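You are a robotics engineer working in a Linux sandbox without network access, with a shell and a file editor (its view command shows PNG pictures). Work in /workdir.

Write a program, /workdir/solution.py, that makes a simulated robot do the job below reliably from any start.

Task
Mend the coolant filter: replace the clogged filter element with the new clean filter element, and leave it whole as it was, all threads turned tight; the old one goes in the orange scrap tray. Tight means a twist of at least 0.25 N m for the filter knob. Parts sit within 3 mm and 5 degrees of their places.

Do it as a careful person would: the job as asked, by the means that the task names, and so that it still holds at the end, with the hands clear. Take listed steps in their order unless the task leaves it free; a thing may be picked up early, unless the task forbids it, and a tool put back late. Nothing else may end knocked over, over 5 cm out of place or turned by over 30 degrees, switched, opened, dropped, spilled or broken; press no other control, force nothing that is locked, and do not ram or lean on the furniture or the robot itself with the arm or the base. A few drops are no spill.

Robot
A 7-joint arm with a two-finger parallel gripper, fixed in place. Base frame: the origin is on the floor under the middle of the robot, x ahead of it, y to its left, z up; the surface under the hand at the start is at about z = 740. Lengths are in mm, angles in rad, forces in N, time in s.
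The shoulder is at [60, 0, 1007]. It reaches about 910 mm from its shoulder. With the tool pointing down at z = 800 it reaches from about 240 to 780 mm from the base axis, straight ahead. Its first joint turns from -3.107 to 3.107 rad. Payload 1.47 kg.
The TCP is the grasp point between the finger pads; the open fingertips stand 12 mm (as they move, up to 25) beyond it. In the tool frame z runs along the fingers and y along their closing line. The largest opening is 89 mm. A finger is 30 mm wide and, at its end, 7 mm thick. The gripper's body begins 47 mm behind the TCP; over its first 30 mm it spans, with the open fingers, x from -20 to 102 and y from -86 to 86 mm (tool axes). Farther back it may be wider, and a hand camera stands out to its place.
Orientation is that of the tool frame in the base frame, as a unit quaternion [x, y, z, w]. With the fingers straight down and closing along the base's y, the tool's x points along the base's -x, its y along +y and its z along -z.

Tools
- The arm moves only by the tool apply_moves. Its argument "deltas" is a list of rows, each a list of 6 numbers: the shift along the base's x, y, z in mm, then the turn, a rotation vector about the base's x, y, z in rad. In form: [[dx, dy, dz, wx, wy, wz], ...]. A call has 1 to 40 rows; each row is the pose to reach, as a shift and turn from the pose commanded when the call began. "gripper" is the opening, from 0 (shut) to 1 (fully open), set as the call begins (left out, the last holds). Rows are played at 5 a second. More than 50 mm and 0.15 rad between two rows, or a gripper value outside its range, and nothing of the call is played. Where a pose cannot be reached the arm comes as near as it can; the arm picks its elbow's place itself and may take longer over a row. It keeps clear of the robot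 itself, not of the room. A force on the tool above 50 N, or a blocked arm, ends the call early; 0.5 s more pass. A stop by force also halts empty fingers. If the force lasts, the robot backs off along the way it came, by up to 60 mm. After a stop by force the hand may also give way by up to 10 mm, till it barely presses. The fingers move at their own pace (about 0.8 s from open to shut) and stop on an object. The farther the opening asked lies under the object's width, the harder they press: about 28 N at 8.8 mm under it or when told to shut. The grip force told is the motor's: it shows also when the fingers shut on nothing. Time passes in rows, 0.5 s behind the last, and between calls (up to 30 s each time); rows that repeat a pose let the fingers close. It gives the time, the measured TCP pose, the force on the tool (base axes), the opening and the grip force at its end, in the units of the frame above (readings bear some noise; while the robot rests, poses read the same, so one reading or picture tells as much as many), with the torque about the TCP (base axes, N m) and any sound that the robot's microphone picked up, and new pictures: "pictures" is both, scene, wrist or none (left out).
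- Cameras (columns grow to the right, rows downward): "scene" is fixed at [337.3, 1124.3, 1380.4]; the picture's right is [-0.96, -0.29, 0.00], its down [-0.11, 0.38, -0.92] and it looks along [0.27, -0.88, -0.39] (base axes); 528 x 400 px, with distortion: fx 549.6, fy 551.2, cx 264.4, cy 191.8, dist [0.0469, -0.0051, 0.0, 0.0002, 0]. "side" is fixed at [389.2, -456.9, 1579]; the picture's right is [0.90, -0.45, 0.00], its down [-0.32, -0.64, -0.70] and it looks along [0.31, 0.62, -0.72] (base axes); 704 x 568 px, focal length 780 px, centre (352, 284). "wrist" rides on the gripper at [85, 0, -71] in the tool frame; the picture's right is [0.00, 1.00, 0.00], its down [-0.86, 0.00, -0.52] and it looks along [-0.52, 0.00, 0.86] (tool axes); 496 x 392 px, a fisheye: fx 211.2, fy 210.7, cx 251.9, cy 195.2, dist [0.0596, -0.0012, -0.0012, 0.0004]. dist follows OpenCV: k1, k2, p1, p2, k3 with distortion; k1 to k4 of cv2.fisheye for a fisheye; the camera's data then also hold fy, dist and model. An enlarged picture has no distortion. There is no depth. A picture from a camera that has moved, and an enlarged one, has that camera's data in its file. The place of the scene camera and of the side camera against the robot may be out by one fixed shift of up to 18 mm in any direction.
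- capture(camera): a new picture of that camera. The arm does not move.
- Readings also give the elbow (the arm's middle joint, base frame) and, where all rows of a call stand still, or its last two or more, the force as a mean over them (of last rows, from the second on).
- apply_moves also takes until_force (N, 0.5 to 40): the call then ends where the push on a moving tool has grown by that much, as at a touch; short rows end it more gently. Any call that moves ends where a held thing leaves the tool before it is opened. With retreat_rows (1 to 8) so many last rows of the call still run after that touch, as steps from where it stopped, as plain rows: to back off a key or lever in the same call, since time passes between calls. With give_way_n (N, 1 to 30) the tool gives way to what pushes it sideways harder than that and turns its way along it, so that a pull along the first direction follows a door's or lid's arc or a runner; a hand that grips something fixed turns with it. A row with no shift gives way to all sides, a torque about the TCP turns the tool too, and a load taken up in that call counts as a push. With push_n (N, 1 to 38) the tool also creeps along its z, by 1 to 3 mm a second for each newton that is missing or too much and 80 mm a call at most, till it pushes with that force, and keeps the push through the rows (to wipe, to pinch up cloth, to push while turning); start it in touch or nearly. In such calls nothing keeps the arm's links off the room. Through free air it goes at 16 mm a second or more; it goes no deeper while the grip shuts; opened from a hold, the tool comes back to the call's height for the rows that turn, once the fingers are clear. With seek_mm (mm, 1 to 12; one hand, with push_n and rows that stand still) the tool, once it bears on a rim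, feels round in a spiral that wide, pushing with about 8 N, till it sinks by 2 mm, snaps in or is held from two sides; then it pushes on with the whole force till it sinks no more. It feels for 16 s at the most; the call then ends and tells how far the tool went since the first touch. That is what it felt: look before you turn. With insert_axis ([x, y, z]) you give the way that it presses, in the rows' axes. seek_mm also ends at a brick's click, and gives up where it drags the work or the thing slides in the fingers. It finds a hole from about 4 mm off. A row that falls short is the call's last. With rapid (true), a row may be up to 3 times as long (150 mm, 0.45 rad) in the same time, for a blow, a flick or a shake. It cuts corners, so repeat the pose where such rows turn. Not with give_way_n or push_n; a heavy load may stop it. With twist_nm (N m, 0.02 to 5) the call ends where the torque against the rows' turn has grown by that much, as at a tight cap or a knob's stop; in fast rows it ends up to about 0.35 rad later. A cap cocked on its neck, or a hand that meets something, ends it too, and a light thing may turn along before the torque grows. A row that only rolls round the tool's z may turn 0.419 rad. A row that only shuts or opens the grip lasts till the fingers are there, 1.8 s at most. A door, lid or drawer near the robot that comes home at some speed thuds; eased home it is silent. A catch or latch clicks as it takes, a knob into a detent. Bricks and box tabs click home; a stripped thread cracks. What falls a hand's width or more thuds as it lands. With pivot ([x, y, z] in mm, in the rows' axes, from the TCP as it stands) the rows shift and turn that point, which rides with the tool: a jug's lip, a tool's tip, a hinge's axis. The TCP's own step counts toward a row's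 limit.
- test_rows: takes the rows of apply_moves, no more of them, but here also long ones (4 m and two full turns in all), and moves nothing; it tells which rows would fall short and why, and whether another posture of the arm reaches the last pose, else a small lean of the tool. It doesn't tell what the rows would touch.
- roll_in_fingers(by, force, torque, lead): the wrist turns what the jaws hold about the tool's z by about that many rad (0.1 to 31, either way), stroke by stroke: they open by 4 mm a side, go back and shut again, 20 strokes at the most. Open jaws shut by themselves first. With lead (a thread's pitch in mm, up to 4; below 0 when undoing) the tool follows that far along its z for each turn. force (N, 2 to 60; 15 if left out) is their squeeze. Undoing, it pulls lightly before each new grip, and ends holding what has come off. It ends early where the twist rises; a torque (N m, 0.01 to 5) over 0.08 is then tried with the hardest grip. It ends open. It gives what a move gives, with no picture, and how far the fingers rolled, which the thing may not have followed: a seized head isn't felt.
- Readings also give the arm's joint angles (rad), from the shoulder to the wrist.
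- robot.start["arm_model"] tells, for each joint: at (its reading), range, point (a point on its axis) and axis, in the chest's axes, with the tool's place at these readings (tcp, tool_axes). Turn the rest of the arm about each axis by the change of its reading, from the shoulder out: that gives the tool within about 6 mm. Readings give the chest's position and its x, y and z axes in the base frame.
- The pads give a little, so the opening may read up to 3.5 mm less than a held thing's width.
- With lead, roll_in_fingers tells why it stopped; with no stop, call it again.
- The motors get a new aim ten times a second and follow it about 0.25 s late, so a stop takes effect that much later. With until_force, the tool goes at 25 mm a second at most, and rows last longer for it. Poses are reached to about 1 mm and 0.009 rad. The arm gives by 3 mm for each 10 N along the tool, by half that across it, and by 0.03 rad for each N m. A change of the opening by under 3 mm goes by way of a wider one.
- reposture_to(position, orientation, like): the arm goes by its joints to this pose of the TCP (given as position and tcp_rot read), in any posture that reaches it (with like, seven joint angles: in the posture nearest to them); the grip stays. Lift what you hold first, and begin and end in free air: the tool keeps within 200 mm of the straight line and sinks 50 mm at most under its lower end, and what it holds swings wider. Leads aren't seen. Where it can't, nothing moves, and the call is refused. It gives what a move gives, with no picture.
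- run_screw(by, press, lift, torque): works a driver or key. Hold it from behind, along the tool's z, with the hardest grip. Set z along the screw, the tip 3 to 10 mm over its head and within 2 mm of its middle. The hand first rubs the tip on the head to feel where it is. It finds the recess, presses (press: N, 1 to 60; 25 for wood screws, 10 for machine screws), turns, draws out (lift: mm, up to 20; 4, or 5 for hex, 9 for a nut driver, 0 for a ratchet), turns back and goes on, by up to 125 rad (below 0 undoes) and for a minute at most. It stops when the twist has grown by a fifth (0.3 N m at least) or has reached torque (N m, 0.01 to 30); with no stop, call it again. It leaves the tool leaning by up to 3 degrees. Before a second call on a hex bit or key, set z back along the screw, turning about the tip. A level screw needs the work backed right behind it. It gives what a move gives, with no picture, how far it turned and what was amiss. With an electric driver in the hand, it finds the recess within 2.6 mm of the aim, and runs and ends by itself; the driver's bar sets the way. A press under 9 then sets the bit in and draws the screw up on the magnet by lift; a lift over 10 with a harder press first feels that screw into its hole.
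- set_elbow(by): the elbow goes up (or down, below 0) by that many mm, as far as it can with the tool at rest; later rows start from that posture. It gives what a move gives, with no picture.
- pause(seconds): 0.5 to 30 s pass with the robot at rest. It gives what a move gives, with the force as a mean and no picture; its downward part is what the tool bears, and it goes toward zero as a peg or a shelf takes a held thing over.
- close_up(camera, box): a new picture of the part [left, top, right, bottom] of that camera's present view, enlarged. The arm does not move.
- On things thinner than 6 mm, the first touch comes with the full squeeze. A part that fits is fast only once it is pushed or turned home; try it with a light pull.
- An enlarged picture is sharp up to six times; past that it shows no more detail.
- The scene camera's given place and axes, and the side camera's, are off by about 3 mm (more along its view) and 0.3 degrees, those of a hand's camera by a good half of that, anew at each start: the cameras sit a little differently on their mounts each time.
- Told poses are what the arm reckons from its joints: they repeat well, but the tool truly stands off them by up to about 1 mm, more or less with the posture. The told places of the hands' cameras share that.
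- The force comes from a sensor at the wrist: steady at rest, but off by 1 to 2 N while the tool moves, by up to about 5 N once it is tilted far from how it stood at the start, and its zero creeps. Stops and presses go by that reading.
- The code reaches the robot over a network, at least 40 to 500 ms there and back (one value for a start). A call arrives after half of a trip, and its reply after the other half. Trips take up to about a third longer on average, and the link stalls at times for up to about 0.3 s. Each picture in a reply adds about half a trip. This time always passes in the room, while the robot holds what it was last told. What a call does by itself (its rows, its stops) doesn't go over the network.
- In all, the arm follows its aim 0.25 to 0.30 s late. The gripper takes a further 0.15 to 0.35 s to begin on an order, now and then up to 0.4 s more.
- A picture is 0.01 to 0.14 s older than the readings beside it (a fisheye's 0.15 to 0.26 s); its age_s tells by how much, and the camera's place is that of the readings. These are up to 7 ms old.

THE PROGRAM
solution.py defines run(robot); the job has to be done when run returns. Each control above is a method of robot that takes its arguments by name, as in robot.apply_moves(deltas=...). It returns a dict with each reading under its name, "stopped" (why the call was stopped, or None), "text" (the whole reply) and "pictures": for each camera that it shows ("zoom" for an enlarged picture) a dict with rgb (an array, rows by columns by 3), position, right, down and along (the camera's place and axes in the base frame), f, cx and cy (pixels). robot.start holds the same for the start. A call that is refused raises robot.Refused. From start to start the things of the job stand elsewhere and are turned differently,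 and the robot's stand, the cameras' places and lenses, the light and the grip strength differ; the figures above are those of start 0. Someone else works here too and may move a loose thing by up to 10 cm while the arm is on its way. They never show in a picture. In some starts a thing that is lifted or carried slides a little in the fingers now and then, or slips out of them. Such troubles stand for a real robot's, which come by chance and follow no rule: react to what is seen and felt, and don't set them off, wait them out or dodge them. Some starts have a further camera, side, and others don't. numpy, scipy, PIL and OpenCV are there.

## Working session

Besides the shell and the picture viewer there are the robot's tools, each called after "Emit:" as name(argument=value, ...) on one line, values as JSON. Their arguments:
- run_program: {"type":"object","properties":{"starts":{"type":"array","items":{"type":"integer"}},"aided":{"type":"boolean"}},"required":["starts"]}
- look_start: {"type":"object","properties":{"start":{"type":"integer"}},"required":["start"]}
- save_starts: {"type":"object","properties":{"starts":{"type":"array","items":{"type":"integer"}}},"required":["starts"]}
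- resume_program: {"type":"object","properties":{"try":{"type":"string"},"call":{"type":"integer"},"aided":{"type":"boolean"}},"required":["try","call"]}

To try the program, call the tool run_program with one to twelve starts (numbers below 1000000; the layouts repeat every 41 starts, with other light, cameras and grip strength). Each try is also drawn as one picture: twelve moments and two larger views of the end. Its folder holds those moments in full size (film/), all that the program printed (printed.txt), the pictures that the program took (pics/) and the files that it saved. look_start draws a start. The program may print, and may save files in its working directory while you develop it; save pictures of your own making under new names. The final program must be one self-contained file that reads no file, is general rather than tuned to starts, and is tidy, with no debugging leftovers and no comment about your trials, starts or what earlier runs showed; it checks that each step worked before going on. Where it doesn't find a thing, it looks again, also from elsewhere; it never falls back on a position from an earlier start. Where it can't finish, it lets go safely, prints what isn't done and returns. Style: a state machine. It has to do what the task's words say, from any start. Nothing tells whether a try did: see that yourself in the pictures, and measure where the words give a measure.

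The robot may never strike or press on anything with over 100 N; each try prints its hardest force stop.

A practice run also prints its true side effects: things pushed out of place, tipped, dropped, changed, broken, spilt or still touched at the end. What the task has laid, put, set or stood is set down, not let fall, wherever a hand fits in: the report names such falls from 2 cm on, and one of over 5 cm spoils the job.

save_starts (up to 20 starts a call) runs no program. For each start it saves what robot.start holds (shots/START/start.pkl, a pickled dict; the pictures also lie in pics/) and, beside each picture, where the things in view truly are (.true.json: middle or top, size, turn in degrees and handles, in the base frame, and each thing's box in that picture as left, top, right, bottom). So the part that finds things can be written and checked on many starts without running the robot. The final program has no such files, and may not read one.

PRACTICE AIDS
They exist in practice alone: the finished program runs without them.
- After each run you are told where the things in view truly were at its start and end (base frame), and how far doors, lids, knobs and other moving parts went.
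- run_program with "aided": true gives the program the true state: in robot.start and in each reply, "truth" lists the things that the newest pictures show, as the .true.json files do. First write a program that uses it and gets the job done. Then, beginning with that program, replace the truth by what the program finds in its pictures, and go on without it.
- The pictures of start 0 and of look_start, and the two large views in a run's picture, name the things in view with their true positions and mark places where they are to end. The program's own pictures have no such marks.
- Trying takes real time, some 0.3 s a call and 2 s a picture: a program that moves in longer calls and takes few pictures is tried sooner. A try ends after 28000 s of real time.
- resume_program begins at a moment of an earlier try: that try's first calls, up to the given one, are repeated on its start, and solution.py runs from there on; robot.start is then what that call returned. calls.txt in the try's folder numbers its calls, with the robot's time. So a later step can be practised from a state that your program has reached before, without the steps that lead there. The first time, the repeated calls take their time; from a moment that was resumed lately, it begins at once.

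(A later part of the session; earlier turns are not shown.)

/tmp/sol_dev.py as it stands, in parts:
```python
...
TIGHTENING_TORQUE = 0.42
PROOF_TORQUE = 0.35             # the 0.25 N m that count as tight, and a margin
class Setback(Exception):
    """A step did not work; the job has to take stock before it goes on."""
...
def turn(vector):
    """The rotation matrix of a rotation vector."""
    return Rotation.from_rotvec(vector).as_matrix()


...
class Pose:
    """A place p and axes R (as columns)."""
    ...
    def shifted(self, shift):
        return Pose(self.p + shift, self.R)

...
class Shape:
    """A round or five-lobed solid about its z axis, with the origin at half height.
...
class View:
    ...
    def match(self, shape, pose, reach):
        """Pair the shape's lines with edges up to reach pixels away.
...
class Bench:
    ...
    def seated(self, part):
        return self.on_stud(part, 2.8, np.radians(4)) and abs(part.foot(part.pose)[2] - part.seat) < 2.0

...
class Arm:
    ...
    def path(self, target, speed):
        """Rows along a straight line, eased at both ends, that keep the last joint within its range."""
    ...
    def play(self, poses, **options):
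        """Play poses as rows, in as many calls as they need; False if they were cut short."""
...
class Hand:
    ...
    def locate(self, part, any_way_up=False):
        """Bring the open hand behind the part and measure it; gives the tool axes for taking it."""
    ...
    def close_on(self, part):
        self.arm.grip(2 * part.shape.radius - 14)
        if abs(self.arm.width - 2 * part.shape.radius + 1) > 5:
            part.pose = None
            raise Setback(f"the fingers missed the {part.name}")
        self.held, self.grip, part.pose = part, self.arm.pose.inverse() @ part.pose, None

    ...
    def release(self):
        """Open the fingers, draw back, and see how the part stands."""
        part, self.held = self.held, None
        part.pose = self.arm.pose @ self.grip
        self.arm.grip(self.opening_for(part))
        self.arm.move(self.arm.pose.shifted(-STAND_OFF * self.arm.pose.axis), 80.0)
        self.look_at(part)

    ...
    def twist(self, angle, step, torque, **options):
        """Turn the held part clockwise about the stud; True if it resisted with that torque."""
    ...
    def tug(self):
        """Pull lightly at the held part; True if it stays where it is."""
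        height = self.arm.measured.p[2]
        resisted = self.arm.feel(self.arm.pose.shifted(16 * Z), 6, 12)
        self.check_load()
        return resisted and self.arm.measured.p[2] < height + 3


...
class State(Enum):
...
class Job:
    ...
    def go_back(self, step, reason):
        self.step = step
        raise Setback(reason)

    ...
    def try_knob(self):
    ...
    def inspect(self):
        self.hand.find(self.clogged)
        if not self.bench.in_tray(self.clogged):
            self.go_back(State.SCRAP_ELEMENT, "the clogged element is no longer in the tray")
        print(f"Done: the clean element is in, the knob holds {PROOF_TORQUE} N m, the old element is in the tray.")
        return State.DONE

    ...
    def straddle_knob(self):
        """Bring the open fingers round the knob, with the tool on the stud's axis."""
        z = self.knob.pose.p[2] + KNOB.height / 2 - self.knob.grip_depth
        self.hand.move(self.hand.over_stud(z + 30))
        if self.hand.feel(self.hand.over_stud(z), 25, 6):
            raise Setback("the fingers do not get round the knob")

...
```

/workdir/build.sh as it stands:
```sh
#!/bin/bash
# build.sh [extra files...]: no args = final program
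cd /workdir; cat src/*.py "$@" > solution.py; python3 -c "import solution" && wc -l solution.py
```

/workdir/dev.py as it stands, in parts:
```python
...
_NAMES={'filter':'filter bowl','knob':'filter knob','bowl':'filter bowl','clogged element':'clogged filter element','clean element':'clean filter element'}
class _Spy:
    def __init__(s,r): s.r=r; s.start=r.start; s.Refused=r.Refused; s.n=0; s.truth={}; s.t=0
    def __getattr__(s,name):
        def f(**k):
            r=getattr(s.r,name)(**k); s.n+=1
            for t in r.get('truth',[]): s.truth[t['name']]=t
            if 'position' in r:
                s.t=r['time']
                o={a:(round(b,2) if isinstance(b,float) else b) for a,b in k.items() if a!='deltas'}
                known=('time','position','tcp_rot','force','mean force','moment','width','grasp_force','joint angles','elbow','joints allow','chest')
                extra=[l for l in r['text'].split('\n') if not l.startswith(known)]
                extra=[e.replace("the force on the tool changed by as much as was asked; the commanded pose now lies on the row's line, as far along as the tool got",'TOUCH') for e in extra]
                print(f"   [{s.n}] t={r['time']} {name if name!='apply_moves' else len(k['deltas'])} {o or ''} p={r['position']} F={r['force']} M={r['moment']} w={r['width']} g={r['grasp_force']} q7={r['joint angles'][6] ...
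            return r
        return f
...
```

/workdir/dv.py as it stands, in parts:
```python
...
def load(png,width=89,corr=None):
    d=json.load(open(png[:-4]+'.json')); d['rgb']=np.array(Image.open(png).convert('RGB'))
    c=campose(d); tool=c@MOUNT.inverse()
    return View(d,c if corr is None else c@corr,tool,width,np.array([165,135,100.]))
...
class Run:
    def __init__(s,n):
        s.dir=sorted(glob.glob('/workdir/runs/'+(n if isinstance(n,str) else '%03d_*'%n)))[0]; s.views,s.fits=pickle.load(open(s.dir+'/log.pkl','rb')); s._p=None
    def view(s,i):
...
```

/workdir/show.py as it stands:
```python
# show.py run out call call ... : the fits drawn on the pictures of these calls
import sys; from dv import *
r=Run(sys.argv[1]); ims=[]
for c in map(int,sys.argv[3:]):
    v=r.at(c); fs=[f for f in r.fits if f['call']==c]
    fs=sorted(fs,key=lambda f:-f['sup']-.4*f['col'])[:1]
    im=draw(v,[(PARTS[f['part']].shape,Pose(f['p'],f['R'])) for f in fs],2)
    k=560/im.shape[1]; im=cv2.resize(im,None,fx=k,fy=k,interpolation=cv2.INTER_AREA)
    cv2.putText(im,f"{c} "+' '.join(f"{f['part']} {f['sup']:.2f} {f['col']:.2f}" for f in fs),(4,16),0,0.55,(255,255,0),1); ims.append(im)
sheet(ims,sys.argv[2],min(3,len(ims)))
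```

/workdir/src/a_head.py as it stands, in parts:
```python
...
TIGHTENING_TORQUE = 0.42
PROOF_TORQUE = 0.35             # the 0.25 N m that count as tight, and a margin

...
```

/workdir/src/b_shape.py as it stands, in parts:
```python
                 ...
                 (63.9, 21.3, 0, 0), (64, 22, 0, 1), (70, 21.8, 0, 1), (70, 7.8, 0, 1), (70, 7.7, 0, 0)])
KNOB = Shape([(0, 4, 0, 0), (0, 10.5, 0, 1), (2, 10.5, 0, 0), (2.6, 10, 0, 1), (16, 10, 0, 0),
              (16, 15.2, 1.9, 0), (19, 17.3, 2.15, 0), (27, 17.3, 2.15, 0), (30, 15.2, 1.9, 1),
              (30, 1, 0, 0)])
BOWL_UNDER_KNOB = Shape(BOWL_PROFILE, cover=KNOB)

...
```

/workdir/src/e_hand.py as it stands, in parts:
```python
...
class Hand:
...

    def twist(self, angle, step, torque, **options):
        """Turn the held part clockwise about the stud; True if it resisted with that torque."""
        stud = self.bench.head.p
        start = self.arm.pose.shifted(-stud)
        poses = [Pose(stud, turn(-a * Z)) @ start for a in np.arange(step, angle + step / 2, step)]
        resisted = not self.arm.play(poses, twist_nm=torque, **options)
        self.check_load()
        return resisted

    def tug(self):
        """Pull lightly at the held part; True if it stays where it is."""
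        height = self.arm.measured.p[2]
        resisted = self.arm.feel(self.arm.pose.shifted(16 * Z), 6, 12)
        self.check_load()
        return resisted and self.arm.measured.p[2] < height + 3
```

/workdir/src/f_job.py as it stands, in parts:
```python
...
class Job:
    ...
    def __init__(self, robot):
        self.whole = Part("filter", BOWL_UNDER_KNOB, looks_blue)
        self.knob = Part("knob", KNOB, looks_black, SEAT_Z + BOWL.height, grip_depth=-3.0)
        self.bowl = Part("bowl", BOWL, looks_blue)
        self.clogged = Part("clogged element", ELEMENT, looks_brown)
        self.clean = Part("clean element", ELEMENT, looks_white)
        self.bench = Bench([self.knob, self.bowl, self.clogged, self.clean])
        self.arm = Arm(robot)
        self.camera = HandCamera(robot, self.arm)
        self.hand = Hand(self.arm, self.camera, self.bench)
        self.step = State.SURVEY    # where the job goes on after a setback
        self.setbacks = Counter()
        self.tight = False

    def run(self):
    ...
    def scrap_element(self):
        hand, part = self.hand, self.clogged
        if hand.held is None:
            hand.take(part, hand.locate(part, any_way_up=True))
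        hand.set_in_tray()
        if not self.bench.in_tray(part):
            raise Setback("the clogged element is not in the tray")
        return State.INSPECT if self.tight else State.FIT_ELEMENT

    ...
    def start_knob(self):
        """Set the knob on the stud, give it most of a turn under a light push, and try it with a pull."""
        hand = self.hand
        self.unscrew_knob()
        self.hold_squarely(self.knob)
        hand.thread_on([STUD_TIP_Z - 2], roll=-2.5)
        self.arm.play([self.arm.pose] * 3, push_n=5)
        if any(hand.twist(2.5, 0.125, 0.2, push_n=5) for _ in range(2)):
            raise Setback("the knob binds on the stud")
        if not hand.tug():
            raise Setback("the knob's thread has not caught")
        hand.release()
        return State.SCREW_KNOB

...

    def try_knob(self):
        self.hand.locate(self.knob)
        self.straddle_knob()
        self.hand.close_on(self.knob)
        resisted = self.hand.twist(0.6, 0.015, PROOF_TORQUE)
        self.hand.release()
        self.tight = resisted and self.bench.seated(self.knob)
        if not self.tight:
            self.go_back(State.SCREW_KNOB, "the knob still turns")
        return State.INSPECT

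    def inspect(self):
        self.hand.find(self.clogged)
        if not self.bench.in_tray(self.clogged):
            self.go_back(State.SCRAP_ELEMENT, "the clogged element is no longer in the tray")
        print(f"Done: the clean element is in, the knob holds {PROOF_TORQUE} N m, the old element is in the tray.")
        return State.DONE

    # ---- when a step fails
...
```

View /workdir/v/a.png

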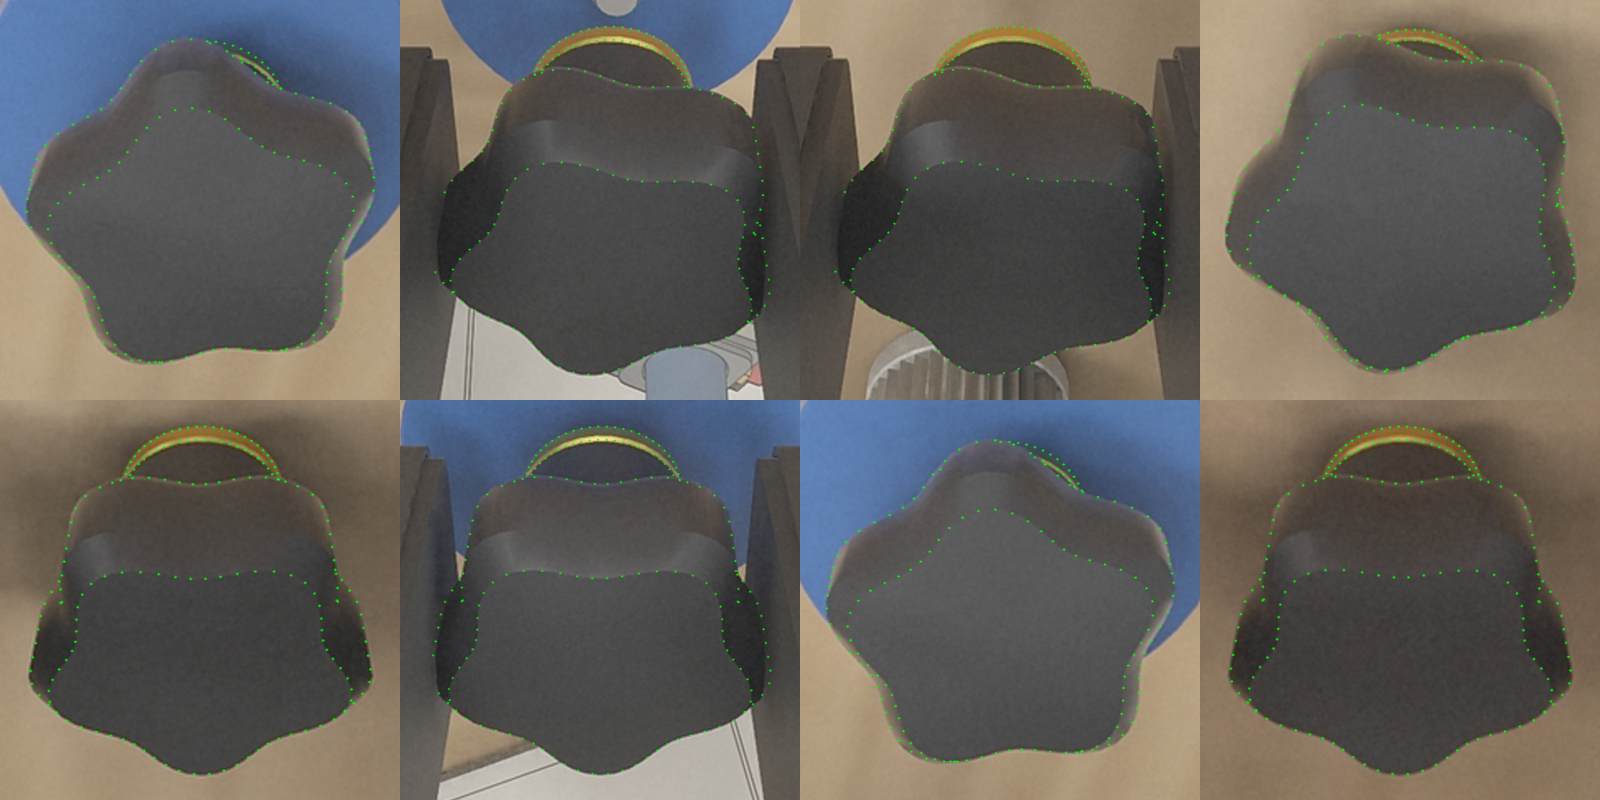

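```bash
cd /workdir && cat > ed.py <<'EOF'
import os; os.chdir('/workdir')
A,B,C,D,E,F=('src/'+n+'.py' for n in ('a_head','b_shape','c_vision','d_arm','e_hand','f_job'))
def sub(path, old, new):
    s=open(path).read()
    assert s.count(old)==1, (path, s.count(old), old)
    open(path,'w').write(s.replace(old,new))
def between(path, a, b, new):
    s=open(path).read(); assert s.count(a)==1,(a,s.count(a)); i=s.index(a); j=s.index(b,i+1) if b else len(s)
    open(path,'w').write(s[:i]+new+s[j:])
EOF
python3 - <<'EOF'
from ed import *
between(B,"KNOB = Shape([(0, 4","BOWL_UNDER_KNOB =",'''KNOB = Shape([(0, 4, 0, 0), (0, 10.1, 0, 1), (2.6, 10, 0, 1), (15.3, 10, 0, 0), (15.3, 15, 1.65, 0),
              (19, 17.45, 1.9, 0), (27, 17.45, 1.9, 0), (30, 15.2, 1.65, 1), (30, 1, 0, 0)])
''')
sub(A,"PROOF_TORQUE = 0.35             # the 0.25 N m that count as tight, and a margin","TIGHT_TORQUE = 0.25 + 0.05      # what the task asks for, and a margin for the sensor's noise")
between(F,"    def try_knob(self):","    def inspect(self):",'''    def try_knob(self):
        """Turn on in small steps, and read the twist that the knob bears at rest."""
        hand, arm = self.hand, self.arm
        hand.locate(self.knob)
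        self.straddle_knob()
        unloaded = arm.reading["moment"][2]
        hand.close_on(self.knob)
        twists = [0.0]
        while len(twists) < 32 and twists[-1] < TIGHTENING_TORQUE:
            arm.play(hand.turned(0.025, 1) * 3)
            twists.append(arm.reading["moment"][2] - unloaded)
        hand.release()
        if max(twists) < TIGHT_TORQUE or not self.bench.seated(self.knob):
            self.go_back(State.SCREW_KNOB, "the knob still turns")
        self.knob_twist = max(twists)
        return State.INSPECT

''')
sub(F,"        self.tight = False\n","        self.knob_twist = None      # as measured on the finished filter\n")
sub(F,"State.INSPECT if self.tight else State.FIT_ELEMENT","State.FIT_ELEMENT if self.knob_twist is None else State.INSPECT")
sub(F,'''print(f"Done: the clean element is in, the knob holds {PROOF_TORQUE} N m, the old element is in the tray.")''',
 '''print(f"Done: the element is changed, the old one is in the tray, the knob bears {self.knob_twist:.2f} N m.")''')
sub(F,'''        if any(hand.twist(2.5, 0.125, 0.2, push_n=5) for _ in range(2)):
            raise Setback("the knob binds on the stud")
''','''        for _ in range(2):
            if not self.arm.play(hand.turned(2.5, 20), push_n=5, twist_nm=0.2):
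                raise Setback("the knob binds on the stud")
''')
between(E,"    def twist(self, angle","    def tug(self):",'''    def turned(self, angle, rows):
        """Poses that turn the tool clockwise about the stud."""
        stud = self.bench.head.p
        return [Pose(stud, turn(-Z * angle * (k + 1) / rows)) @ self.arm.pose.shifted(-stud) for k in range(rows)]

''')
EOF
cat > rep.py <<'EOF'
# rep.py run-number : short report of a batch
import sys,glob,re,pickle,numpy as np,os
for d in sorted(glob.glob('/workdir/runs/%03d_*'%int(sys.argv[1]))):
    L=open(d+'/printed.txt').read().split('\n'); print('#####',d.split('/')[-1])
    last=''
    for l in L:
        m=re.match(r'   \[(\d+)\]',l)
        if m: last=m.group(1)
        if l.startswith(('Could','Done','Not','Trace','  HEAD','HOOK')): print('  ',last,l[:170])
        elif m and ('sound' in l or ('stopped' in l and 'TOUCH' not in l and 'roll_in' not in l)): print('  ',last,l[l.index('q7='):][:170])
    if not os.path.exists(d+'/log.pkl'): continue
    v,fits=pickle.load(open(d+'/log.pkl','rb')); o={}
    for f in fits:
        if f['truth'] and np.linalg.norm(f['p']-f['truth']['centre'])<6: o.setdefault(f['part'],[]).append((f['sup'],f['col'],f['call']))
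    print('    min',{k[:5]:'%.2f@%d %.2f@%d'%(min(x)[0],min(x)[2],min(x,key=lambda a:a[1])[1],min(x,key=lambda a:a[1])[2]) for k,x in o.items()})
    bad=[(f['call'],f['part'],round(f['sup'],2),round(f['col'],2),round(np.linalg.norm(f['p']-f['truth']['centre']))) for f in fits if f['truth'] and np.linalg.norm(f['p']-f['truth']['centre'])>=6 and f['sup']>.45 and f['col']>.1]
    if bad: print('    off',str(bad).replace('np.float64',''))
EOF
sed -i "s/print('\\\\n'\*3+' '\*2600+'\\\\nEND'/print('\\\\n'*60+'END'/" dev.py; tail -2 dev.py; ./build.sh dev.py
```

```text
    finally: _pk.dump((_VIEWS,_LOG),open('log.pkl','wb'))
    print('\n'*60+'END',job.step.name,{k.name:v for k,v in job.setbacks.items()})
1487 solution.py
```

```bash
cd /workdir && python3 - <<'EOF'
from ed import *
sub('dev.py',"print('\\n'*60+'END'","print('END'")
sub('dev.py',"class _Spy:","""import builtins as _bi
def print(*a):
    t=' '.join(map(str,a))
    with open('log.txt','a') as f: f.write(t+'\\n')
    if t.startswith(('Could','Done','Not','Trace','END','HOOK')): _bi.print(t[:600])
class _Spy:""")
sub('rep.py',"printed.txt","log.txt")
EOF
./build.sh dev.py
```

```text
1492 solution.py
```

Emit:
run_program(starts=[0,2,3,5,6,7,8,9,10,11,12,13], aided=true)

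```text
start 0: the program ran to its end; ended at 617 s after 206 calls; force stops 0; side effects: none; picture: runs/011_start0/film.png
truly, at the start (base frame, mm): clean filter element middle [621.0, 6.0, 775.0], turned 100.0 degrees; filter bowl middle [730.0, 30.0, 817.0], turned -90.0 degrees; filter knob middle [729.0, 30.0, 873.0], turned -90.0 degrees; orange scrap tray top [648.0, 258.0, 744.0], turned -55.0 degrees
truly, at the end (base frame, mm): clean filter element middle [730.0, 30.0, 811.0], turned 95.0 degrees; filter bowl middle [730.0, 31.0, 817.0], turned -95.0 degrees; filter knob middle [729.0, 29.0, 873.0], turned -32.0 degrees; clogged filter element middle [644.0, 252.0, 779.0], turned -63.0 degrees; orange scrap tray top [648.0, 258.0, 744.0], turned -55.0 degrees
Done: the element is changed, the old one is in the tray, the knob bears 0.56 N m.
END INSPECT {}

start 2: the program ran to its end; ended at 665 s after 218 calls; force stops 0; side effects: none; picture: runs/011_start2/film.png
truly, at the start (base frame, mm): clean filter element middle [444.0, -83.0, 775.0], turned -170.0 degrees; filter bowl middle [680.0, -20.0, 817.0], turned -90.0 degrees; filter knob middle [679.0, -20.0, 873.0], turned -90.0 degrees; orange scrap tray top [565.0, 181.0, 744.0], turned -99.0 degrees; scrap tray middle [565.0, 181.0, 757.0], turned -99.0 degrees
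truly, at the end (base frame, mm): clean filter element middle [681.0, -20.0, 811.0], turned -175.0 degrees; filter bowl middle [680.0, -20.0, 817.0], turned -85.0 degrees; filter knob middle [679.0, -21.0, 873.0], turned -33.0 degrees; clogged filter element middle [564.0, 177.0, 779.0], turned -74.0 degrees; orange scrap tray top [565.0, 181.0, 744.0], turned -99.0 degrees; scrap tray middle [565.0, 181.0, 757.0], turned -99.0 degrees
Done: the element is changed, the old one is in the tray, the knob bears 0.48 N m.
END INSPECT {}

start 3: the program ran to its end; ended at 299 s after 75 calls; force stops 0; side effects: none; picture: runs/011_start3/film.png
truly, at the start (base frame, mm): clean filter element middle [703.0, 88.0, 775.0], turned 47.0 degrees; filter bowl middle [630.0, 30.0, 817.0], turned -90.0 degrees; filter knob middle [629.0, 30.0, 873.0], turned -90.0 degrees; orange scrap tray top [511.0, 286.0, 744.0], turned -80.0 degrees
truly, at the end (base frame, mm): clean filter element middle [703.0, 88.0, 775.0], turned 47.0 degrees; filter bowl middle [630.0, 30.0, 817.0], turned -90.0 degrees; filter knob middle [481.0, 38.0, 755.0], turned 29.0 degrees; orange scrap tray top [511.0, 286.0, 744.0], turned -80.0 degrees; scrap tray middle [511.0, 286.0, 757.0], turned -80.0 degrees; filter leaflet middle [900.0, -45.0, 873.0], turned -82.0 degrees
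Could not unscrew the knob and set it aside: cannot make out the knob in the fingers
Could not get clear after a setback: cannot make out the knob in the fingers
Could not get clear after a setback: cannot make out the knob in the fingers
Could not get clear after a setback: cannot make out the knob in the fingers
Could not get clear after a setback: cannot make out the knob in the fingers
Could not get clear after a setback: cannot make out the knob in the fingers
Could not get clear after a setback: cannot make out the knob in the fingers
Could not get clear after a setback: cannot make out the knob in the fingers
Not done: unscrew the knob and set it aside; lift off the bowl; put the clogged element in the scrap tray; fit the clean element; put the bowl back; start the knob on its thread; screw the knob down; make sure that the knob is tight; look the work over
Could not set down what is held: cannot make out the knob in the fingers
END REMOVE_KNOB {'REMOVE_KNOB': 8}

start 5: the program ran to its end; ended at 720 s after 211 calls; force stops 0; side effects: none; picture: runs/011_start5/film.png
truly, at the start (base frame, mm): clean filter element middle [489.0, 82.0, 775.0], turned -140.0 degrees; filter bowl middle [630.0, 80.0, 817.0], turned -90.0 degrees; filter knob middle [629.0, 80.0, 873.0], turned -90.0 degrees; orange scrap tray top [645.0, 328.0, 744.0], turned -103.0 degrees; scrap tray middle [645.0, 328.0, 757.0], turned -103.0 degrees
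truly, at the end (base frame, mm): clean filter element middle [630.0, 80.0, 811.0], turned -151.0 degrees; filter bowl middle [630.0, 81.0, 817.0], turned -89.0 degrees; filter knob middle [630.0, 79.0, 873.0], turned 16.0 degrees; clogged filter element middle [644.0, 320.0, 779.0], turned -73.0 degrees; orange scrap tray top [645.0, 328.0, 744.0], turned -103.0 degrees
Done: the element is changed, the old one is in the tray, the knob bears 0.46 N m.
END INSPECT {}

start 6: the program ran to its end; ended at 770 s after 222 calls; force stops 0; side effects: none; picture: runs/011_start6/film.png
truly, at the start (base frame, mm): clean filter element middle [692.0, -54.0, 775.0], turned 111.0 degrees; filter bowl middle [630.0, 130.0, 817.0], turned -90.0 degrees; filter knob middle [629.0, 130.0, 873.0], turned -90.0 degrees; orange scrap tray top [586.0, 370.0, 744.0], turned -116.0 degrees
truly, at the end (base frame, mm): clean filter element middle [630.0, 131.0, 811.0], turned 132.0 degrees; filter bowl middle [630.0, 131.0, 817.0], turned -89.0 degrees; filter knob middle [630.0, 129.0, 873.0], turned -20.0 degrees; clogged filter element middle [584.0, 364.0, 779.0], turned -73.0 degrees; orange scrap tray top [586.0, 370.0, 744.0], turned -116.0 degrees
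Could not put the clogged element in the scrap tray: the clogged element slipped out of the fingers
Done: the element is changed, the old one is in the tray, the knob bears 0.44 N m.
END INSPECT {'SCRAP_ELEMENT': 1}

start 7: the program ran to its end; ended at 687 s after 220 calls; force stops 0; side effects: none; picture: runs/011_start7/film.png
truly, at the start (base frame, mm): clean filter element middle [460.0, 59.0, 775.0], turned -159.0 degrees; filter bowl middle [630.0, 130.0, 817.0], turned -90.0 degrees; filter knob middle [629.0, 130.0, 873.0], turned -90.0 degrees; orange scrap tray top [614.0, 378.0, 744.0], turned -80.0 degrees; scrap tray middle [614.0, 378.0, 757.0], turned -80.0 degrees
truly, at the end (base frame, mm): clean filter element middle [630.0, 131.0, 811.0], turned -152.0 degrees; filter bowl middle [630.0, 131.0, 817.0], turned -100.0 degrees; filter knob middle [630.0, 129.0, 873.0], turned 9.0 degrees; clogged filter element middle [612.0, 369.0, 779.0], turned -74.0 degrees; orange scrap tray top [614.0, 378.0, 744.0], turned -80.0 degrees
Done: the element is changed, the old one is in the tray, the knob bears 0.54 N m.
END INSPECT {}

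start 8: the program ran to its end; ended at 645 s after 211 calls; force stops 0; side effects: none; picture: runs/011_start8/film.png
truly, at the start (base frame, mm): clean filter element middle [644.0, -111.0, 775.0], turned 95.0 degrees; filter bowl middle [730.0, -20.0, 817.0], turned -90.0 degrees; filter knob middle [729.0, -20.0, 873.0], turned -90.0 degrees; orange scrap tray top [607.0, 224.0, 744.0], turned -85.0 degrees
truly, at the end (base frame, mm): clean filter element middle [731.0, -20.0, 811.0], turned 105.0 degrees; filter bowl middle [730.0, -20.0, 817.0], turned -104.0 degrees; filter knob middle [729.0, -21.0, 873.0], turned -32.0 degrees; clogged filter element middle [608.0, 213.0, 779.0], turned -58.0 degrees; orange scrap tray top [607.0, 224.0, 744.0], turned -85.0 degrees
Done: the element is changed, the old one is in the tray, the knob bears 0.42 N m.
END INSPECT {}

start 9: the program ran to its end; ended at 681 s after 204 calls; force stops 0; side effects: none; picture: runs/011_start9/film.png
truly, at the start (base frame, mm): clean filter element middle [704.0, -123.0, 775.0], turned -150.0 degrees; filter bowl middle [680.0, 130.0, 817.0], turned -90.0 degrees; filter knob middle [679.0, 130.0, 873.0], turned -90.0 degrees; orange scrap tray top [564.0, 311.0, 744.0], turned -118.0 degrees
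truly, at the end (base frame, mm): clean filter element middle [681.0, 130.0, 811.0], turned -124.0 degrees; filter bowl middle [680.0, 130.0, 817.0], turned -89.0 degrees; filter knob middle [680.0, 129.0, 873.0], turned -21.0 degrees; clogged filter element middle [565.0, 305.0, 779.0], turned -72.0 degrees; orange scrap tray top [564.0, 311.0, 744.0], turned -118.0 degrees
Done: the element is changed, the old one is in the tray, the knob bears 0.52 N m.
END INSPECT {}

start 10: the program ran to its end; ended at 678 s after 215 calls; force stops 0; side effects: none; picture: runs/011_start10/film.png
truly, at the start (base frame, mm): clean filter element middle [583.0, -34.0, 775.0], turned -152.0 degrees; filter bowl middle [630.0, 130.0, 817.0], turned -90.0 degrees; filter knob middle [629.0, 130.0, 873.0], turned -90.0 degrees; orange scrap tray top [487.0, 233.0, 744.0], turned -125.0 degrees
truly, at the end (base frame, mm): clean filter element middle [630.0, 131.0, 811.0], turned -145.0 degrees; filter bowl middle [631.0, 130.0, 817.0], turned -79.0 degrees; filter knob middle [630.0, 129.0, 873.0], turned -16.0 degrees; clogged filter element middle [488.0, 232.0, 779.0], turned -74.0 degrees; orange scrap tray top [487.0, 233.0, 744.0], turned -125.0 degrees; scrap tray middle [487.0, 233.0, 757.0], turned -125.0 degrees
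Done: the element is changed, the old one is in the tray, the knob bears 0.48 N m.
END INSPECT {}

start 11: the program ran to its end; ended at 681 s after 215 calls; force stops 0; side effects: none; picture: runs/011_start11/film.png
truly, at the start (base frame, mm): clean filter element middle [644.0, -45.0, 775.0], turned -89.0 degrees; filter bowl middle [630.0, 130.0, 817.0], turned -90.0 degrees; filter knob middle [629.0, 130.0, 873.0], turned -90.0 degrees; orange scrap tray top [515.0, 335.0, 744.0], turned -115.0 degrees; scrap tray middle [515.0, 335.0, 757.0], turned -115.0 degrees
truly, at the end (base frame, mm): clean filter element middle [630.0, 130.0, 811.0], turned -75.0 degrees; filter bowl middle [630.0, 130.0, 817.0], turned -90.0 degrees; filter knob middle [630.0, 129.0, 873.0], turned -16.0 degrees; clogged filter element middle [508.0, 332.0, 779.0], turned -73.0 degrees; orange scrap tray top [515.0, 335.0, 744.0], turned -115.0 degrees
Done: the element is changed, the old one is in the tray, the knob bears 0.43 N m.
END INSPECT {}

start 12: the program ran to its end; ended at 602 s after 202 calls; force stops 0; side effects: none; picture: runs/011_start12/film.png
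truly, at the start (base frame, mm): clean filter element middle [607.0, 30.0, 775.0], turned -4.0 degrees; filter bowl middle [730.0, 30.0, 817.0], turned -90.0 degrees; filter knob middle [729.0, 30.0, 873.0], turned -90.0 degrees; orange scrap tray top [626.0, 197.0, 744.0], turned -122.0 degrees
truly, at the end (base frame, mm): clean filter element middle [730.0, 30.0, 811.0], turned -2.0 degrees; filter bowl middle [730.0, 30.0, 817.0], turned -89.0 degrees; filter knob middle [729.0, 29.0, 873.0], turned -31.0 degrees; clogged filter element middle [624.0, 196.0, 779.0], turned -85.0 degrees; orange scrap tray top [626.0, 197.0, 744.0], turned -122.0 degrees
Done: the element is changed, the old one is in the tray, the knob bears 0.44 N m.
END INSPECT {}

start 13: the program ran to its end; ended at 693 s after 210 calls; force stops 0; side effects: none; picture: runs/011_start13/film.png
truly, at the start (base frame, mm): clean filter element middle [439.0, -93.0, 775.0], turned 28.0 degrees; filter bowl middle [630.0, 80.0, 817.0], turned -90.0 degrees; filter knob middle [629.0, 80.0, 873.0], turned -90.0 degrees; orange scrap tray top [562.0, 290.0, 744.0], turned -55.0 degrees
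truly, at the end (base frame, mm): clean filter element middle [630.0, 80.0, 811.0], turned 45.0 degrees; filter bowl middle [630.0, 80.0, 817.0], turned -97.0 degrees; filter knob middle [630.0, 79.0, 873.0], turned 16.0 degrees; clogged filter element middle [560.0, 284.0, 779.0], turned -68.0 degrees; orange scrap tray top [562.0, 290.0, 744.0], turned -55.0 degrees
Done: the element is changed, the old one is in the tray, the knob bears 0.48 N m.
END INSPECT {}
```

```bash
cd /workdir && python3 rep.py 11
```

```text
##### 011_start0
   15   HEAD [730.18  30.83 740.  ] -89.24599737740773 mount [ 2.27  0.85 -3.89]
   204 Done: the element is changed, the old one is in the tray, the knob bears 0.56 N m.
    min {'filte': '0.85@10 0.80@10', 'clean': '0.82@93 0.53@111', 'knob': '0.77@164 0.50@152', 'bowl': '0.75@50 0.77@53', 'clogg': '0.83@77 0.48@89'}
    off [(5, 'clean element', (0.5), (0.63), 573)]
##### 011_start10
   20   HEAD [630.3  130.11 740.  ] 89.44029670691263 mount [ 2.98  0.73 -2.8 ]
   212 Done: the element is changed, the old one is in the tray, the knob bears 0.48 N m.
    min {'filte': '0.88@19 0.81@15', 'clean': '0.80@127 0.55@124', 'knob': '0.72@46 0.54@165', 'bowl': '0.77@64 0.83@134', 'clogg': '0.81@84 0.35@215'}
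    off [(214, 'clogged element', (0.56), (0.53), 506), (214, 'clogged element', (0.56), (0.58), 485)]
##### 011_start11
   20   HEAD [629.64 130.37 740.  ] -88.93627728180776 mount [ 2.81  2.36 -0.96]
   213 Done: the element is changed, the old one is in the tray, the knob bears 0.43 N m.
    min {'filte': '0.87@15 0.95@15', 'clean': '0.81@103 0.55@125', 'knob': '0.77@47 0.59@166', 'bowl': '0.75@64 0.83@150', 'clogg': '0.82@81 0.58@215'}
##### 011_start12
   14   HEAD [729.72  29.96 740.  ] 89.7278700872174 mount [ 2.58  1.09 -4.18]
   200 Done: the element is changed, the old one is in the tray, the knob bears 0.44 N m.
    min {'filte': '0.84@9 0.81@11', 'clean': '0.78@113 0.54@110', 'knob': '0.77@179 0.51@151', 'bowl': '0.74@135 0.75@120', 'clogg': '0.84@70 0.47@202'}
##### 011_start13
   14   HEAD [629.93  79.74 740.  ] -89.73059850158015 mount [ 0.17 -1.07  0.45]
   208 Done: the element is changed, the old one is in the tray, the knob bears 0.48 N m.
    min {'filte': '0.82@9 0.82@9', 'clean': '0.79@121 0.57@118', 'knob': '0.73@159 0.51@159', 'bowl': '0.69@61 0.83@146', 'clogg': '0.81@78 0.51@96'}
##### 011_start2
   16   HEAD [680.08 -19.73 740.  ] 89.84061583297982 mount [ 1.66  0.42 -1.95]
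   214 Done: the element is changed, the old one is in the tray, the knob bears 0.48 N m.
    min {'filte': '0.80@11 0.85@11', 'clean': '0.80@116 0.55@125', 'knob': '0.78@178 0.63@40', 'bowl': '0.77@54 0.79@57', 'clogg': '0.81@74 0.34@218'}
    off [(216, 'clogged element', (0.5), (0.56), 467), (216, 'clogged element', (0.51), (0.52), 452), (217, 'clogged element', (0.52), (0.52), 370), (217, 'clogged element', (0.5), (0.46), 333)]
##### 011_start3
   23   HEAD [628.85  30.6  740.  ] 89.75711621806454 mount [-1.7   0.56 -1.87]
   43 Could not unscrew the knob and set it aside: cannot make out the knob in the fingers
   46 Could not get clear after a setback: cannot make out the knob in the fingers
   49 Could not get clear after a setback: cannot make out the knob in the fingers
   52 Could not get clear after a setback: cannot make out the knob in the fingers
   55 Could not get clear after a setback: cannot make out the knob in the fingers
   58 Could not get clear after a setback: cannot make out the knob in the fingers
   61 Could not get clear after a setback: cannot make out the knob in the fingers
   64 Could not get clear after a setback: cannot make out the knob in the fingers
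   64 Not done: unscrew the knob and set it aside; lift off the bowl; put the clogged element in the scrap tray; fit the clean element; put the bowl back; start the knob on its
   68 Could not set down what is held: cannot make out the knob in the fingers
    min {'filte': '0.83@16 0.88@16', 'knob': '0.35@69 0.64@44'}
    off [(5, 'clean element', (0.47), (0.65), 414), (5, 'clean element', (0.5), (0.71), 409), (6, 'clean element', (0.51), (0.6), 455), (6, 'clean element', (0.47), (0.67), 438), (7, 'clean element', (0.49), (0.67), 87), (8, 'clean element', (0.69), (0.44), 579)]
##### 011_start5
   14   HEAD [629.64  79.91 740.  ] -88.14517238971946 mount [ 1.67 -0.77 -2.23]
   209 Done: the element is changed, the old one is in the tray, the knob bears 0.46 N m.
    min {'filte': '0.80@9 0.81@9', 'clean': '0.73@5 0.55@118', 'knob': '0.65@43 0.53@43', 'bowl': '0.72@61 0.81@128', 'clogg': '0.78@78 0.60@96'}
##### 011_start6
   14   HEAD [630.1  130.56 740.  ] -89.0593760562615 mount [-1.52 -0.82  0.34]
   81 q7=-1.447 stopped in row 20: the held thing left the tool; the commanded pose is now the measured one
   81 Could not put the clogged element in the scrap tray: the clogged element slipped out of the fingers
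   220 Done: the element is changed, the old one is in the tray, the knob bears 0.44 N m.
    min {'filte': '0.87@13 0.80@9', 'clean': '0.79@130 0.55@130', 'knob': '0.71@183 0.53@171', 'bowl': '0.75@58 0.80@155', 'clogg': '0.71@90 0.56@87'}
##### 011_start7
   14   HEAD [629.89 130.43 740.  ] -89.8795411392123 mount [ 0.81  1.41 -2.15]
   218 Done: the element is changed, the old one is in the tray, the knob bears 0.54 N m.
    min {'filte': '0.77@4 0.80@9', 'clean': '0.79@119 0.57@119', 'knob': '0.71@165 0.49@160', 'bowl': '0.76@58 0.75@129', 'clogg': '0.80@81 0.62@75'}
##### 011_start8
   17   HEAD [729.87 -19.8  740.  ] 89.94806426973634 mount [-0.81  1.92  0.12]
   208 Done: the element is changed, the old one is in the tray, the knob bears 0.42 N m.
    min {'filte': '0.84@12 0.91@16', 'clean': '0.78@110 0.54@119', 'knob': '0.77@173 0.58@38', 'bowl': '0.75@52 0.77@55', 'clogg': '0.82@72 0.51@211'}
    off [(5, 'clean element', (0.51), (0.67), 630), (5, 'clean element', (0.5), (0.68), 625), (210, 'clogged element', (0.53), (0.59), 440)]
##### 011_start9
   14   HEAD [679.85 129.28 740.  ] 89.64569477113216 mount [-1.79 -0.39 -0.07]
   202 Done: the element is changed, the old one is in the tray, the knob bears 0.52 N m.
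    min {'filte': '0.86@13 0.85@9', 'clean': '0.78@113 0.55@113', 'knob': '0.81@32 0.54@154', 'bowl': '0.75@138 0.79@138', 'clogg': '0.76@79 0.43@91'}
```

```bash
cd /workdir && sed -n 1,16p runs/011_start3/log.txt | cut -c1-220; grep -A12 '^   \[38\]' runs/011_start3/log.txt | cut -c1-240; python3 show.py 011_start3 v/a.png 3 5 6 7 8 37 43 44 69
```

```text
== SURVEY t=0 call=0
   [1] t=5.7 25 {'gripper': 1.0} p=[450.9, 29.9, 1140.9] F=[0.0, 0.3, -0.1] M=[-0.04, -0.01, -0.02] w=88.8 g=0.1 q7=-0.058
   [2] t=7.5 5 {'gripper': 1.0} p=[452.9, 35.6, 1145.6] F=[-0.1, 0.8, 0.5] M=[-0.09, 0.01, -0.07] w=88.8 g=0.0 q7=-0.375
  TRAY None ([511.0, 286.0, 744.0], -80.0)
  FIT [4] filter n=39 p=[630.03  30.7  818.29] ax=[0.01 0.   1.  ] tilt=0.4 sup=0.85 col=0.98 intool=[-18.56  20.56 371.44] lean=31.6 err=[0.03 0.7  1.29] ttilt=0 0.7s
  FIT [5] clean element n=39 p=[891.59 455.86 764.46] ax=[-0.03  1.   -0.03] tilt=91.6 sup=0.47 col=0.65 intool=[ 209.55 -379.06  572.31] lean=146.6 err=[188.59 367.86 -10.54] ttilt=0 0.7s
  FIT [5] clean element n=364 p=[891.82 450.59 765.22] ax=[ 0.69 -0.05 -0.72] tilt=136.3 sup=0.50 col=0.71 intool=[ 209.72 -373.8   571.54] lean=167.8 err=[188.82 362.59  -9.78] ttilt=0 1.7s
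  FIT [6] clean element n=39 p=[1051.77  380.42  758.62] ax=[ 0.57 -0.82  0.  ] tilt=90.0 sup=0.51 col=0.60 intool=[ 337.08 -289.35  656.4 ] lean=121.2 err=[348.77 292.42 -16.38] ttilt=0 0.6s
  FIT [6] clean element n=364 p=[1043.89  362.74  790.28] ax=[0.67 0.01 0.74] tilt=42.4 sup=0.47 col=0.67 intool=[ 345.39 -272.46  624.42] lean=73.5 err=[340.89 274.74  15.28] ttilt=0 1.7s
  FIT [7] clean element n=39 p=[618.97  82.7  755.55] ax=[ 1.   -0.    0.07] tilt=85.9 sup=0.45 col=0.67 intool=[-56.42 -32.26 421.84] lean=117.1 err=[-84.03  -5.3  -19.45] ttilt=0 0.8s
  FIT [7] clean element n=364 p=[617.34  81.51 764.24] ax=[-1.    0.01 -0.07] tilt=94.3 sup=0.49 col=0.67 intool=[-53.39 -31.21 413.51] lean=-63.1 err=[-85.66  -6.49 -10.76] ttilt=0 1.8s
  FIT [8] clean element n=39 p=[ 214.18 -222.37  758.95] ax=[-0.61  0.79 -0.  ] tilt=90.2 sup=0.69 col=0.44 intool=[-423.29  234.71  195.85] lean=-59.1 err=[-488.82 -310.37  -16.05] ttilt=0 0.9s
   [9] t=22.4 10 {'gripper': 1.0} p=[584.2, -159.6, 1056.0] F=[0.0, 0.4, 0.3] M=[-0.03, 0.02, -0.02] w=88.8 g=0.1 q7=-0.105
  TRAY None ([511.0, 286.0, 744.0], -80.0)
   [11] t=26.9 14 {'gripper': 1.0} p=[586.5, 244.3, 1055.8] F=[0.0, 0.2, 0.3] M=[-0.03, 0.01, -0.02] w=88.8 g=0.0 q7=-0.037
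  TRAY None ([511.0, 286.0, 744.0], -80.0)Traceback (most recent call last):
  File "/workdir/show.py", line 5, in <module>
    v=r.at(c); fs=[f for f in r.fits if f['call']==c]
  File "/workdir/dv.py", line 41, in at
    def at(s,call): return s.view(next(i for i,d in enumerate(s.views) if d['call']==call))
                                  ~~~~^^^^^^^^^^^^^^^^^^^^^^^^^^^^^^^^^^^^^^^^^^^^^^^^^^^^
StopIteration
```

View /workdir/v/a.png

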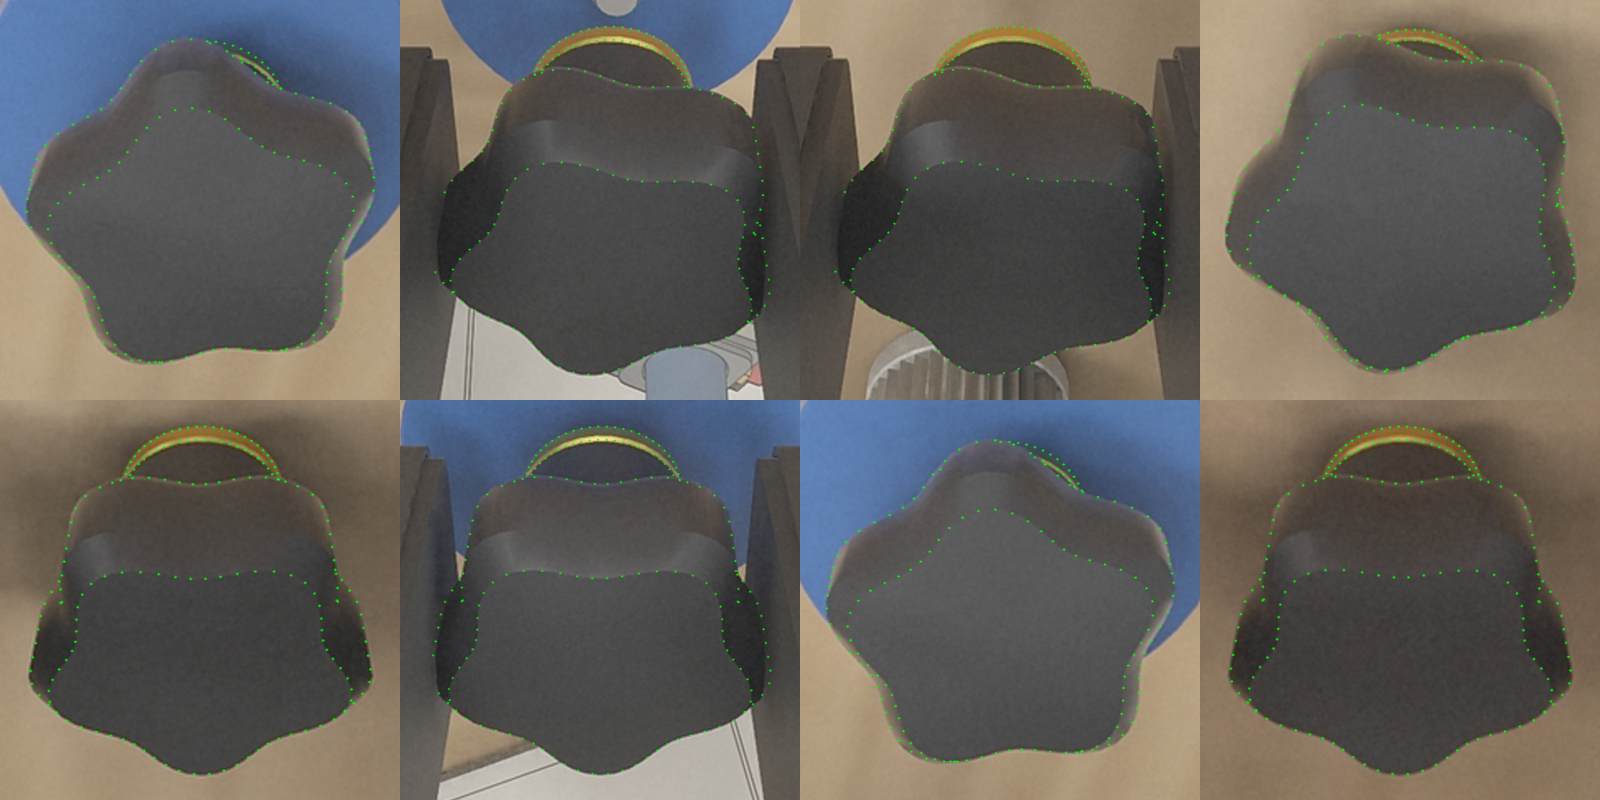

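```bash
cd /workdir && sed -n 17,62p runs/011_start3/log.txt | grep -v '^   \[' | cut -c1-200; sed -i 's/^    v=r.at(c);/    c=min((d["call"] for d in r.views),key=lambda k:abs(k-c)); v=r.at(c);/' show.py; python3 show.py 011_start3 v/a.png 3 12 8 37 41 43
```

```text
  TRAY (array([508., 268., 744.]), 100) ([511.0, 286.0, 744.0], -80.0)
== MEASURE t=31.7 call=14
  FIT [16] filter n=1 p=[627.75  28.6  814.9 ] ax=[0.02 0.01 1.  ] tilt=1.0 sup=0.83 col=0.88 intool=[  3.54  -0.02 113.13] lean=-1.1 err=[-2.25 -1.4  -2.1 ] ttilt=0 0.3s
  FIT [18] filter n=1 p=[630.5   29.27 815.15] ax=[-0.01  0.01  1.  ] tilt=0.8 sup=0.85 col=0.93 intool=[  1.91   0.18 113.07] lean=-0.8 err=[ 0.5  -0.73 -1.85] ttilt=0 0.3s
  FIT [20] filter n=1 p=[629.78  32.29 815.23] ax=[-0. -0.  1.] tilt=0.2 sup=0.89 col=0.99 intool=[  1.4   -1.41 112.81] lean=-0.2 err=[-0.22  2.29 -1.77] ttilt=0 0.3s
  FIT [22] filter n=1 p=[626.74  31.37 815.06] ax=[ 0.01 -0.01  1.  ] tilt=0.5 sup=0.89 col=0.96 intool=[  3.03  -1.8  113.02] lean=-0.5 err=[-3.26  1.37 -1.94] ttilt=0 0.3s
  FIT [24] filter n=1 p=[628.1   32.8  815.31] ax=[ 0.   -0.01  1.  ] tilt=0.4 sup=0.92 col=0.99 intool=[  2.8   -1.65 112.95] lean=-0.4 err=[-1.9   2.8  -1.69] ttilt=0 0.3s
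  HEAD [628.85  30.6  740.  ] 89.75711621806454 mount [-1.7   0.56 -1.87]
== REMOVE_KNOB t=54.3 call=24
  FIT [26] knob n=8 p=[629.17  30.92 873.71] ax=[ 0.01 -0.01  1.  ] tilt=0.9 sup=0.81 col=0.98 intool=[ 1.09  0.48 77.14] lean=-0.7 err=[0.17 0.92 0.71] ttilt=0 0.4s
  FIT [32] knob n=8 p=[629.01  30.81 876.6 ] ax=[ 0.02 -0.02  1.  ] tilt=1.3 sup=0.83 col=0.98 intool=[ 1.77 -0.22 78.74] lean=-1.0 err=[0.01 1.81 0.6 ] ttilt=0 0.4s
  FIT [38] knob n=8 p=[628.86  30.46 879.12] ax=[ 0.   -0.01  1.  ] tilt=0.4 sup=0.80 col=0.92 intool=[ 0.57 -0.88 78.64] lean=-0.4 err=[-1.14  1.46  0.12] ttilt=0 0.3s
  FIT [44] knob n=3 p=[630.95  28.97 899.68] ax=[ 0.01 -0.02  1.  ] tilt=1.2 sup=0.50 col=0.64 intool=[-1.88 -0.88 21.02] lean=-0.4 err=[-0.05 -0.03 -1.32] ttilt=0 0.2s
  FIT [44] knob n=124 p=[631.66  28.73 898.95] ax=[ 0.01 -0.01  1.  ] tilt=0.6 sup=0.45 col=0.65 intool=[-2.6  -0.64 21.75] lean=0.1 err=[ 0.66 -0.27 -2.05] ttilt=0 1.2s
Could not unscrew the knob and set it aside: cannot make out the knob in the fingers
== RECOVER t=243.5 call=44
  FIT [47] knob n=3 p=[633.54  27.38 897.75] ax=[-0.04  0.    1.  ] tilt=2.2 sup=0.46 col=0.64 intool=[-4.93 -0.61 22.86] lean=2.5 err=[ 2.54 -1.62 -3.25] ttilt=0 0.3s
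  FIT [47] knob n=124 p=[631.72  28.7  898.79] ax=[ 0.01 -0.01  1.  ] tilt=0.6 sup=0.46 col=0.65 intool=[-2.67 -0.64 21.85] lean=0.1 err=[ 0.72 -0.3  -2.21] ttilt=0 1.2s
Could not get clear after a setback: cannot make out the knob in the fingers
== RECOVER t=247.9 call=47
```

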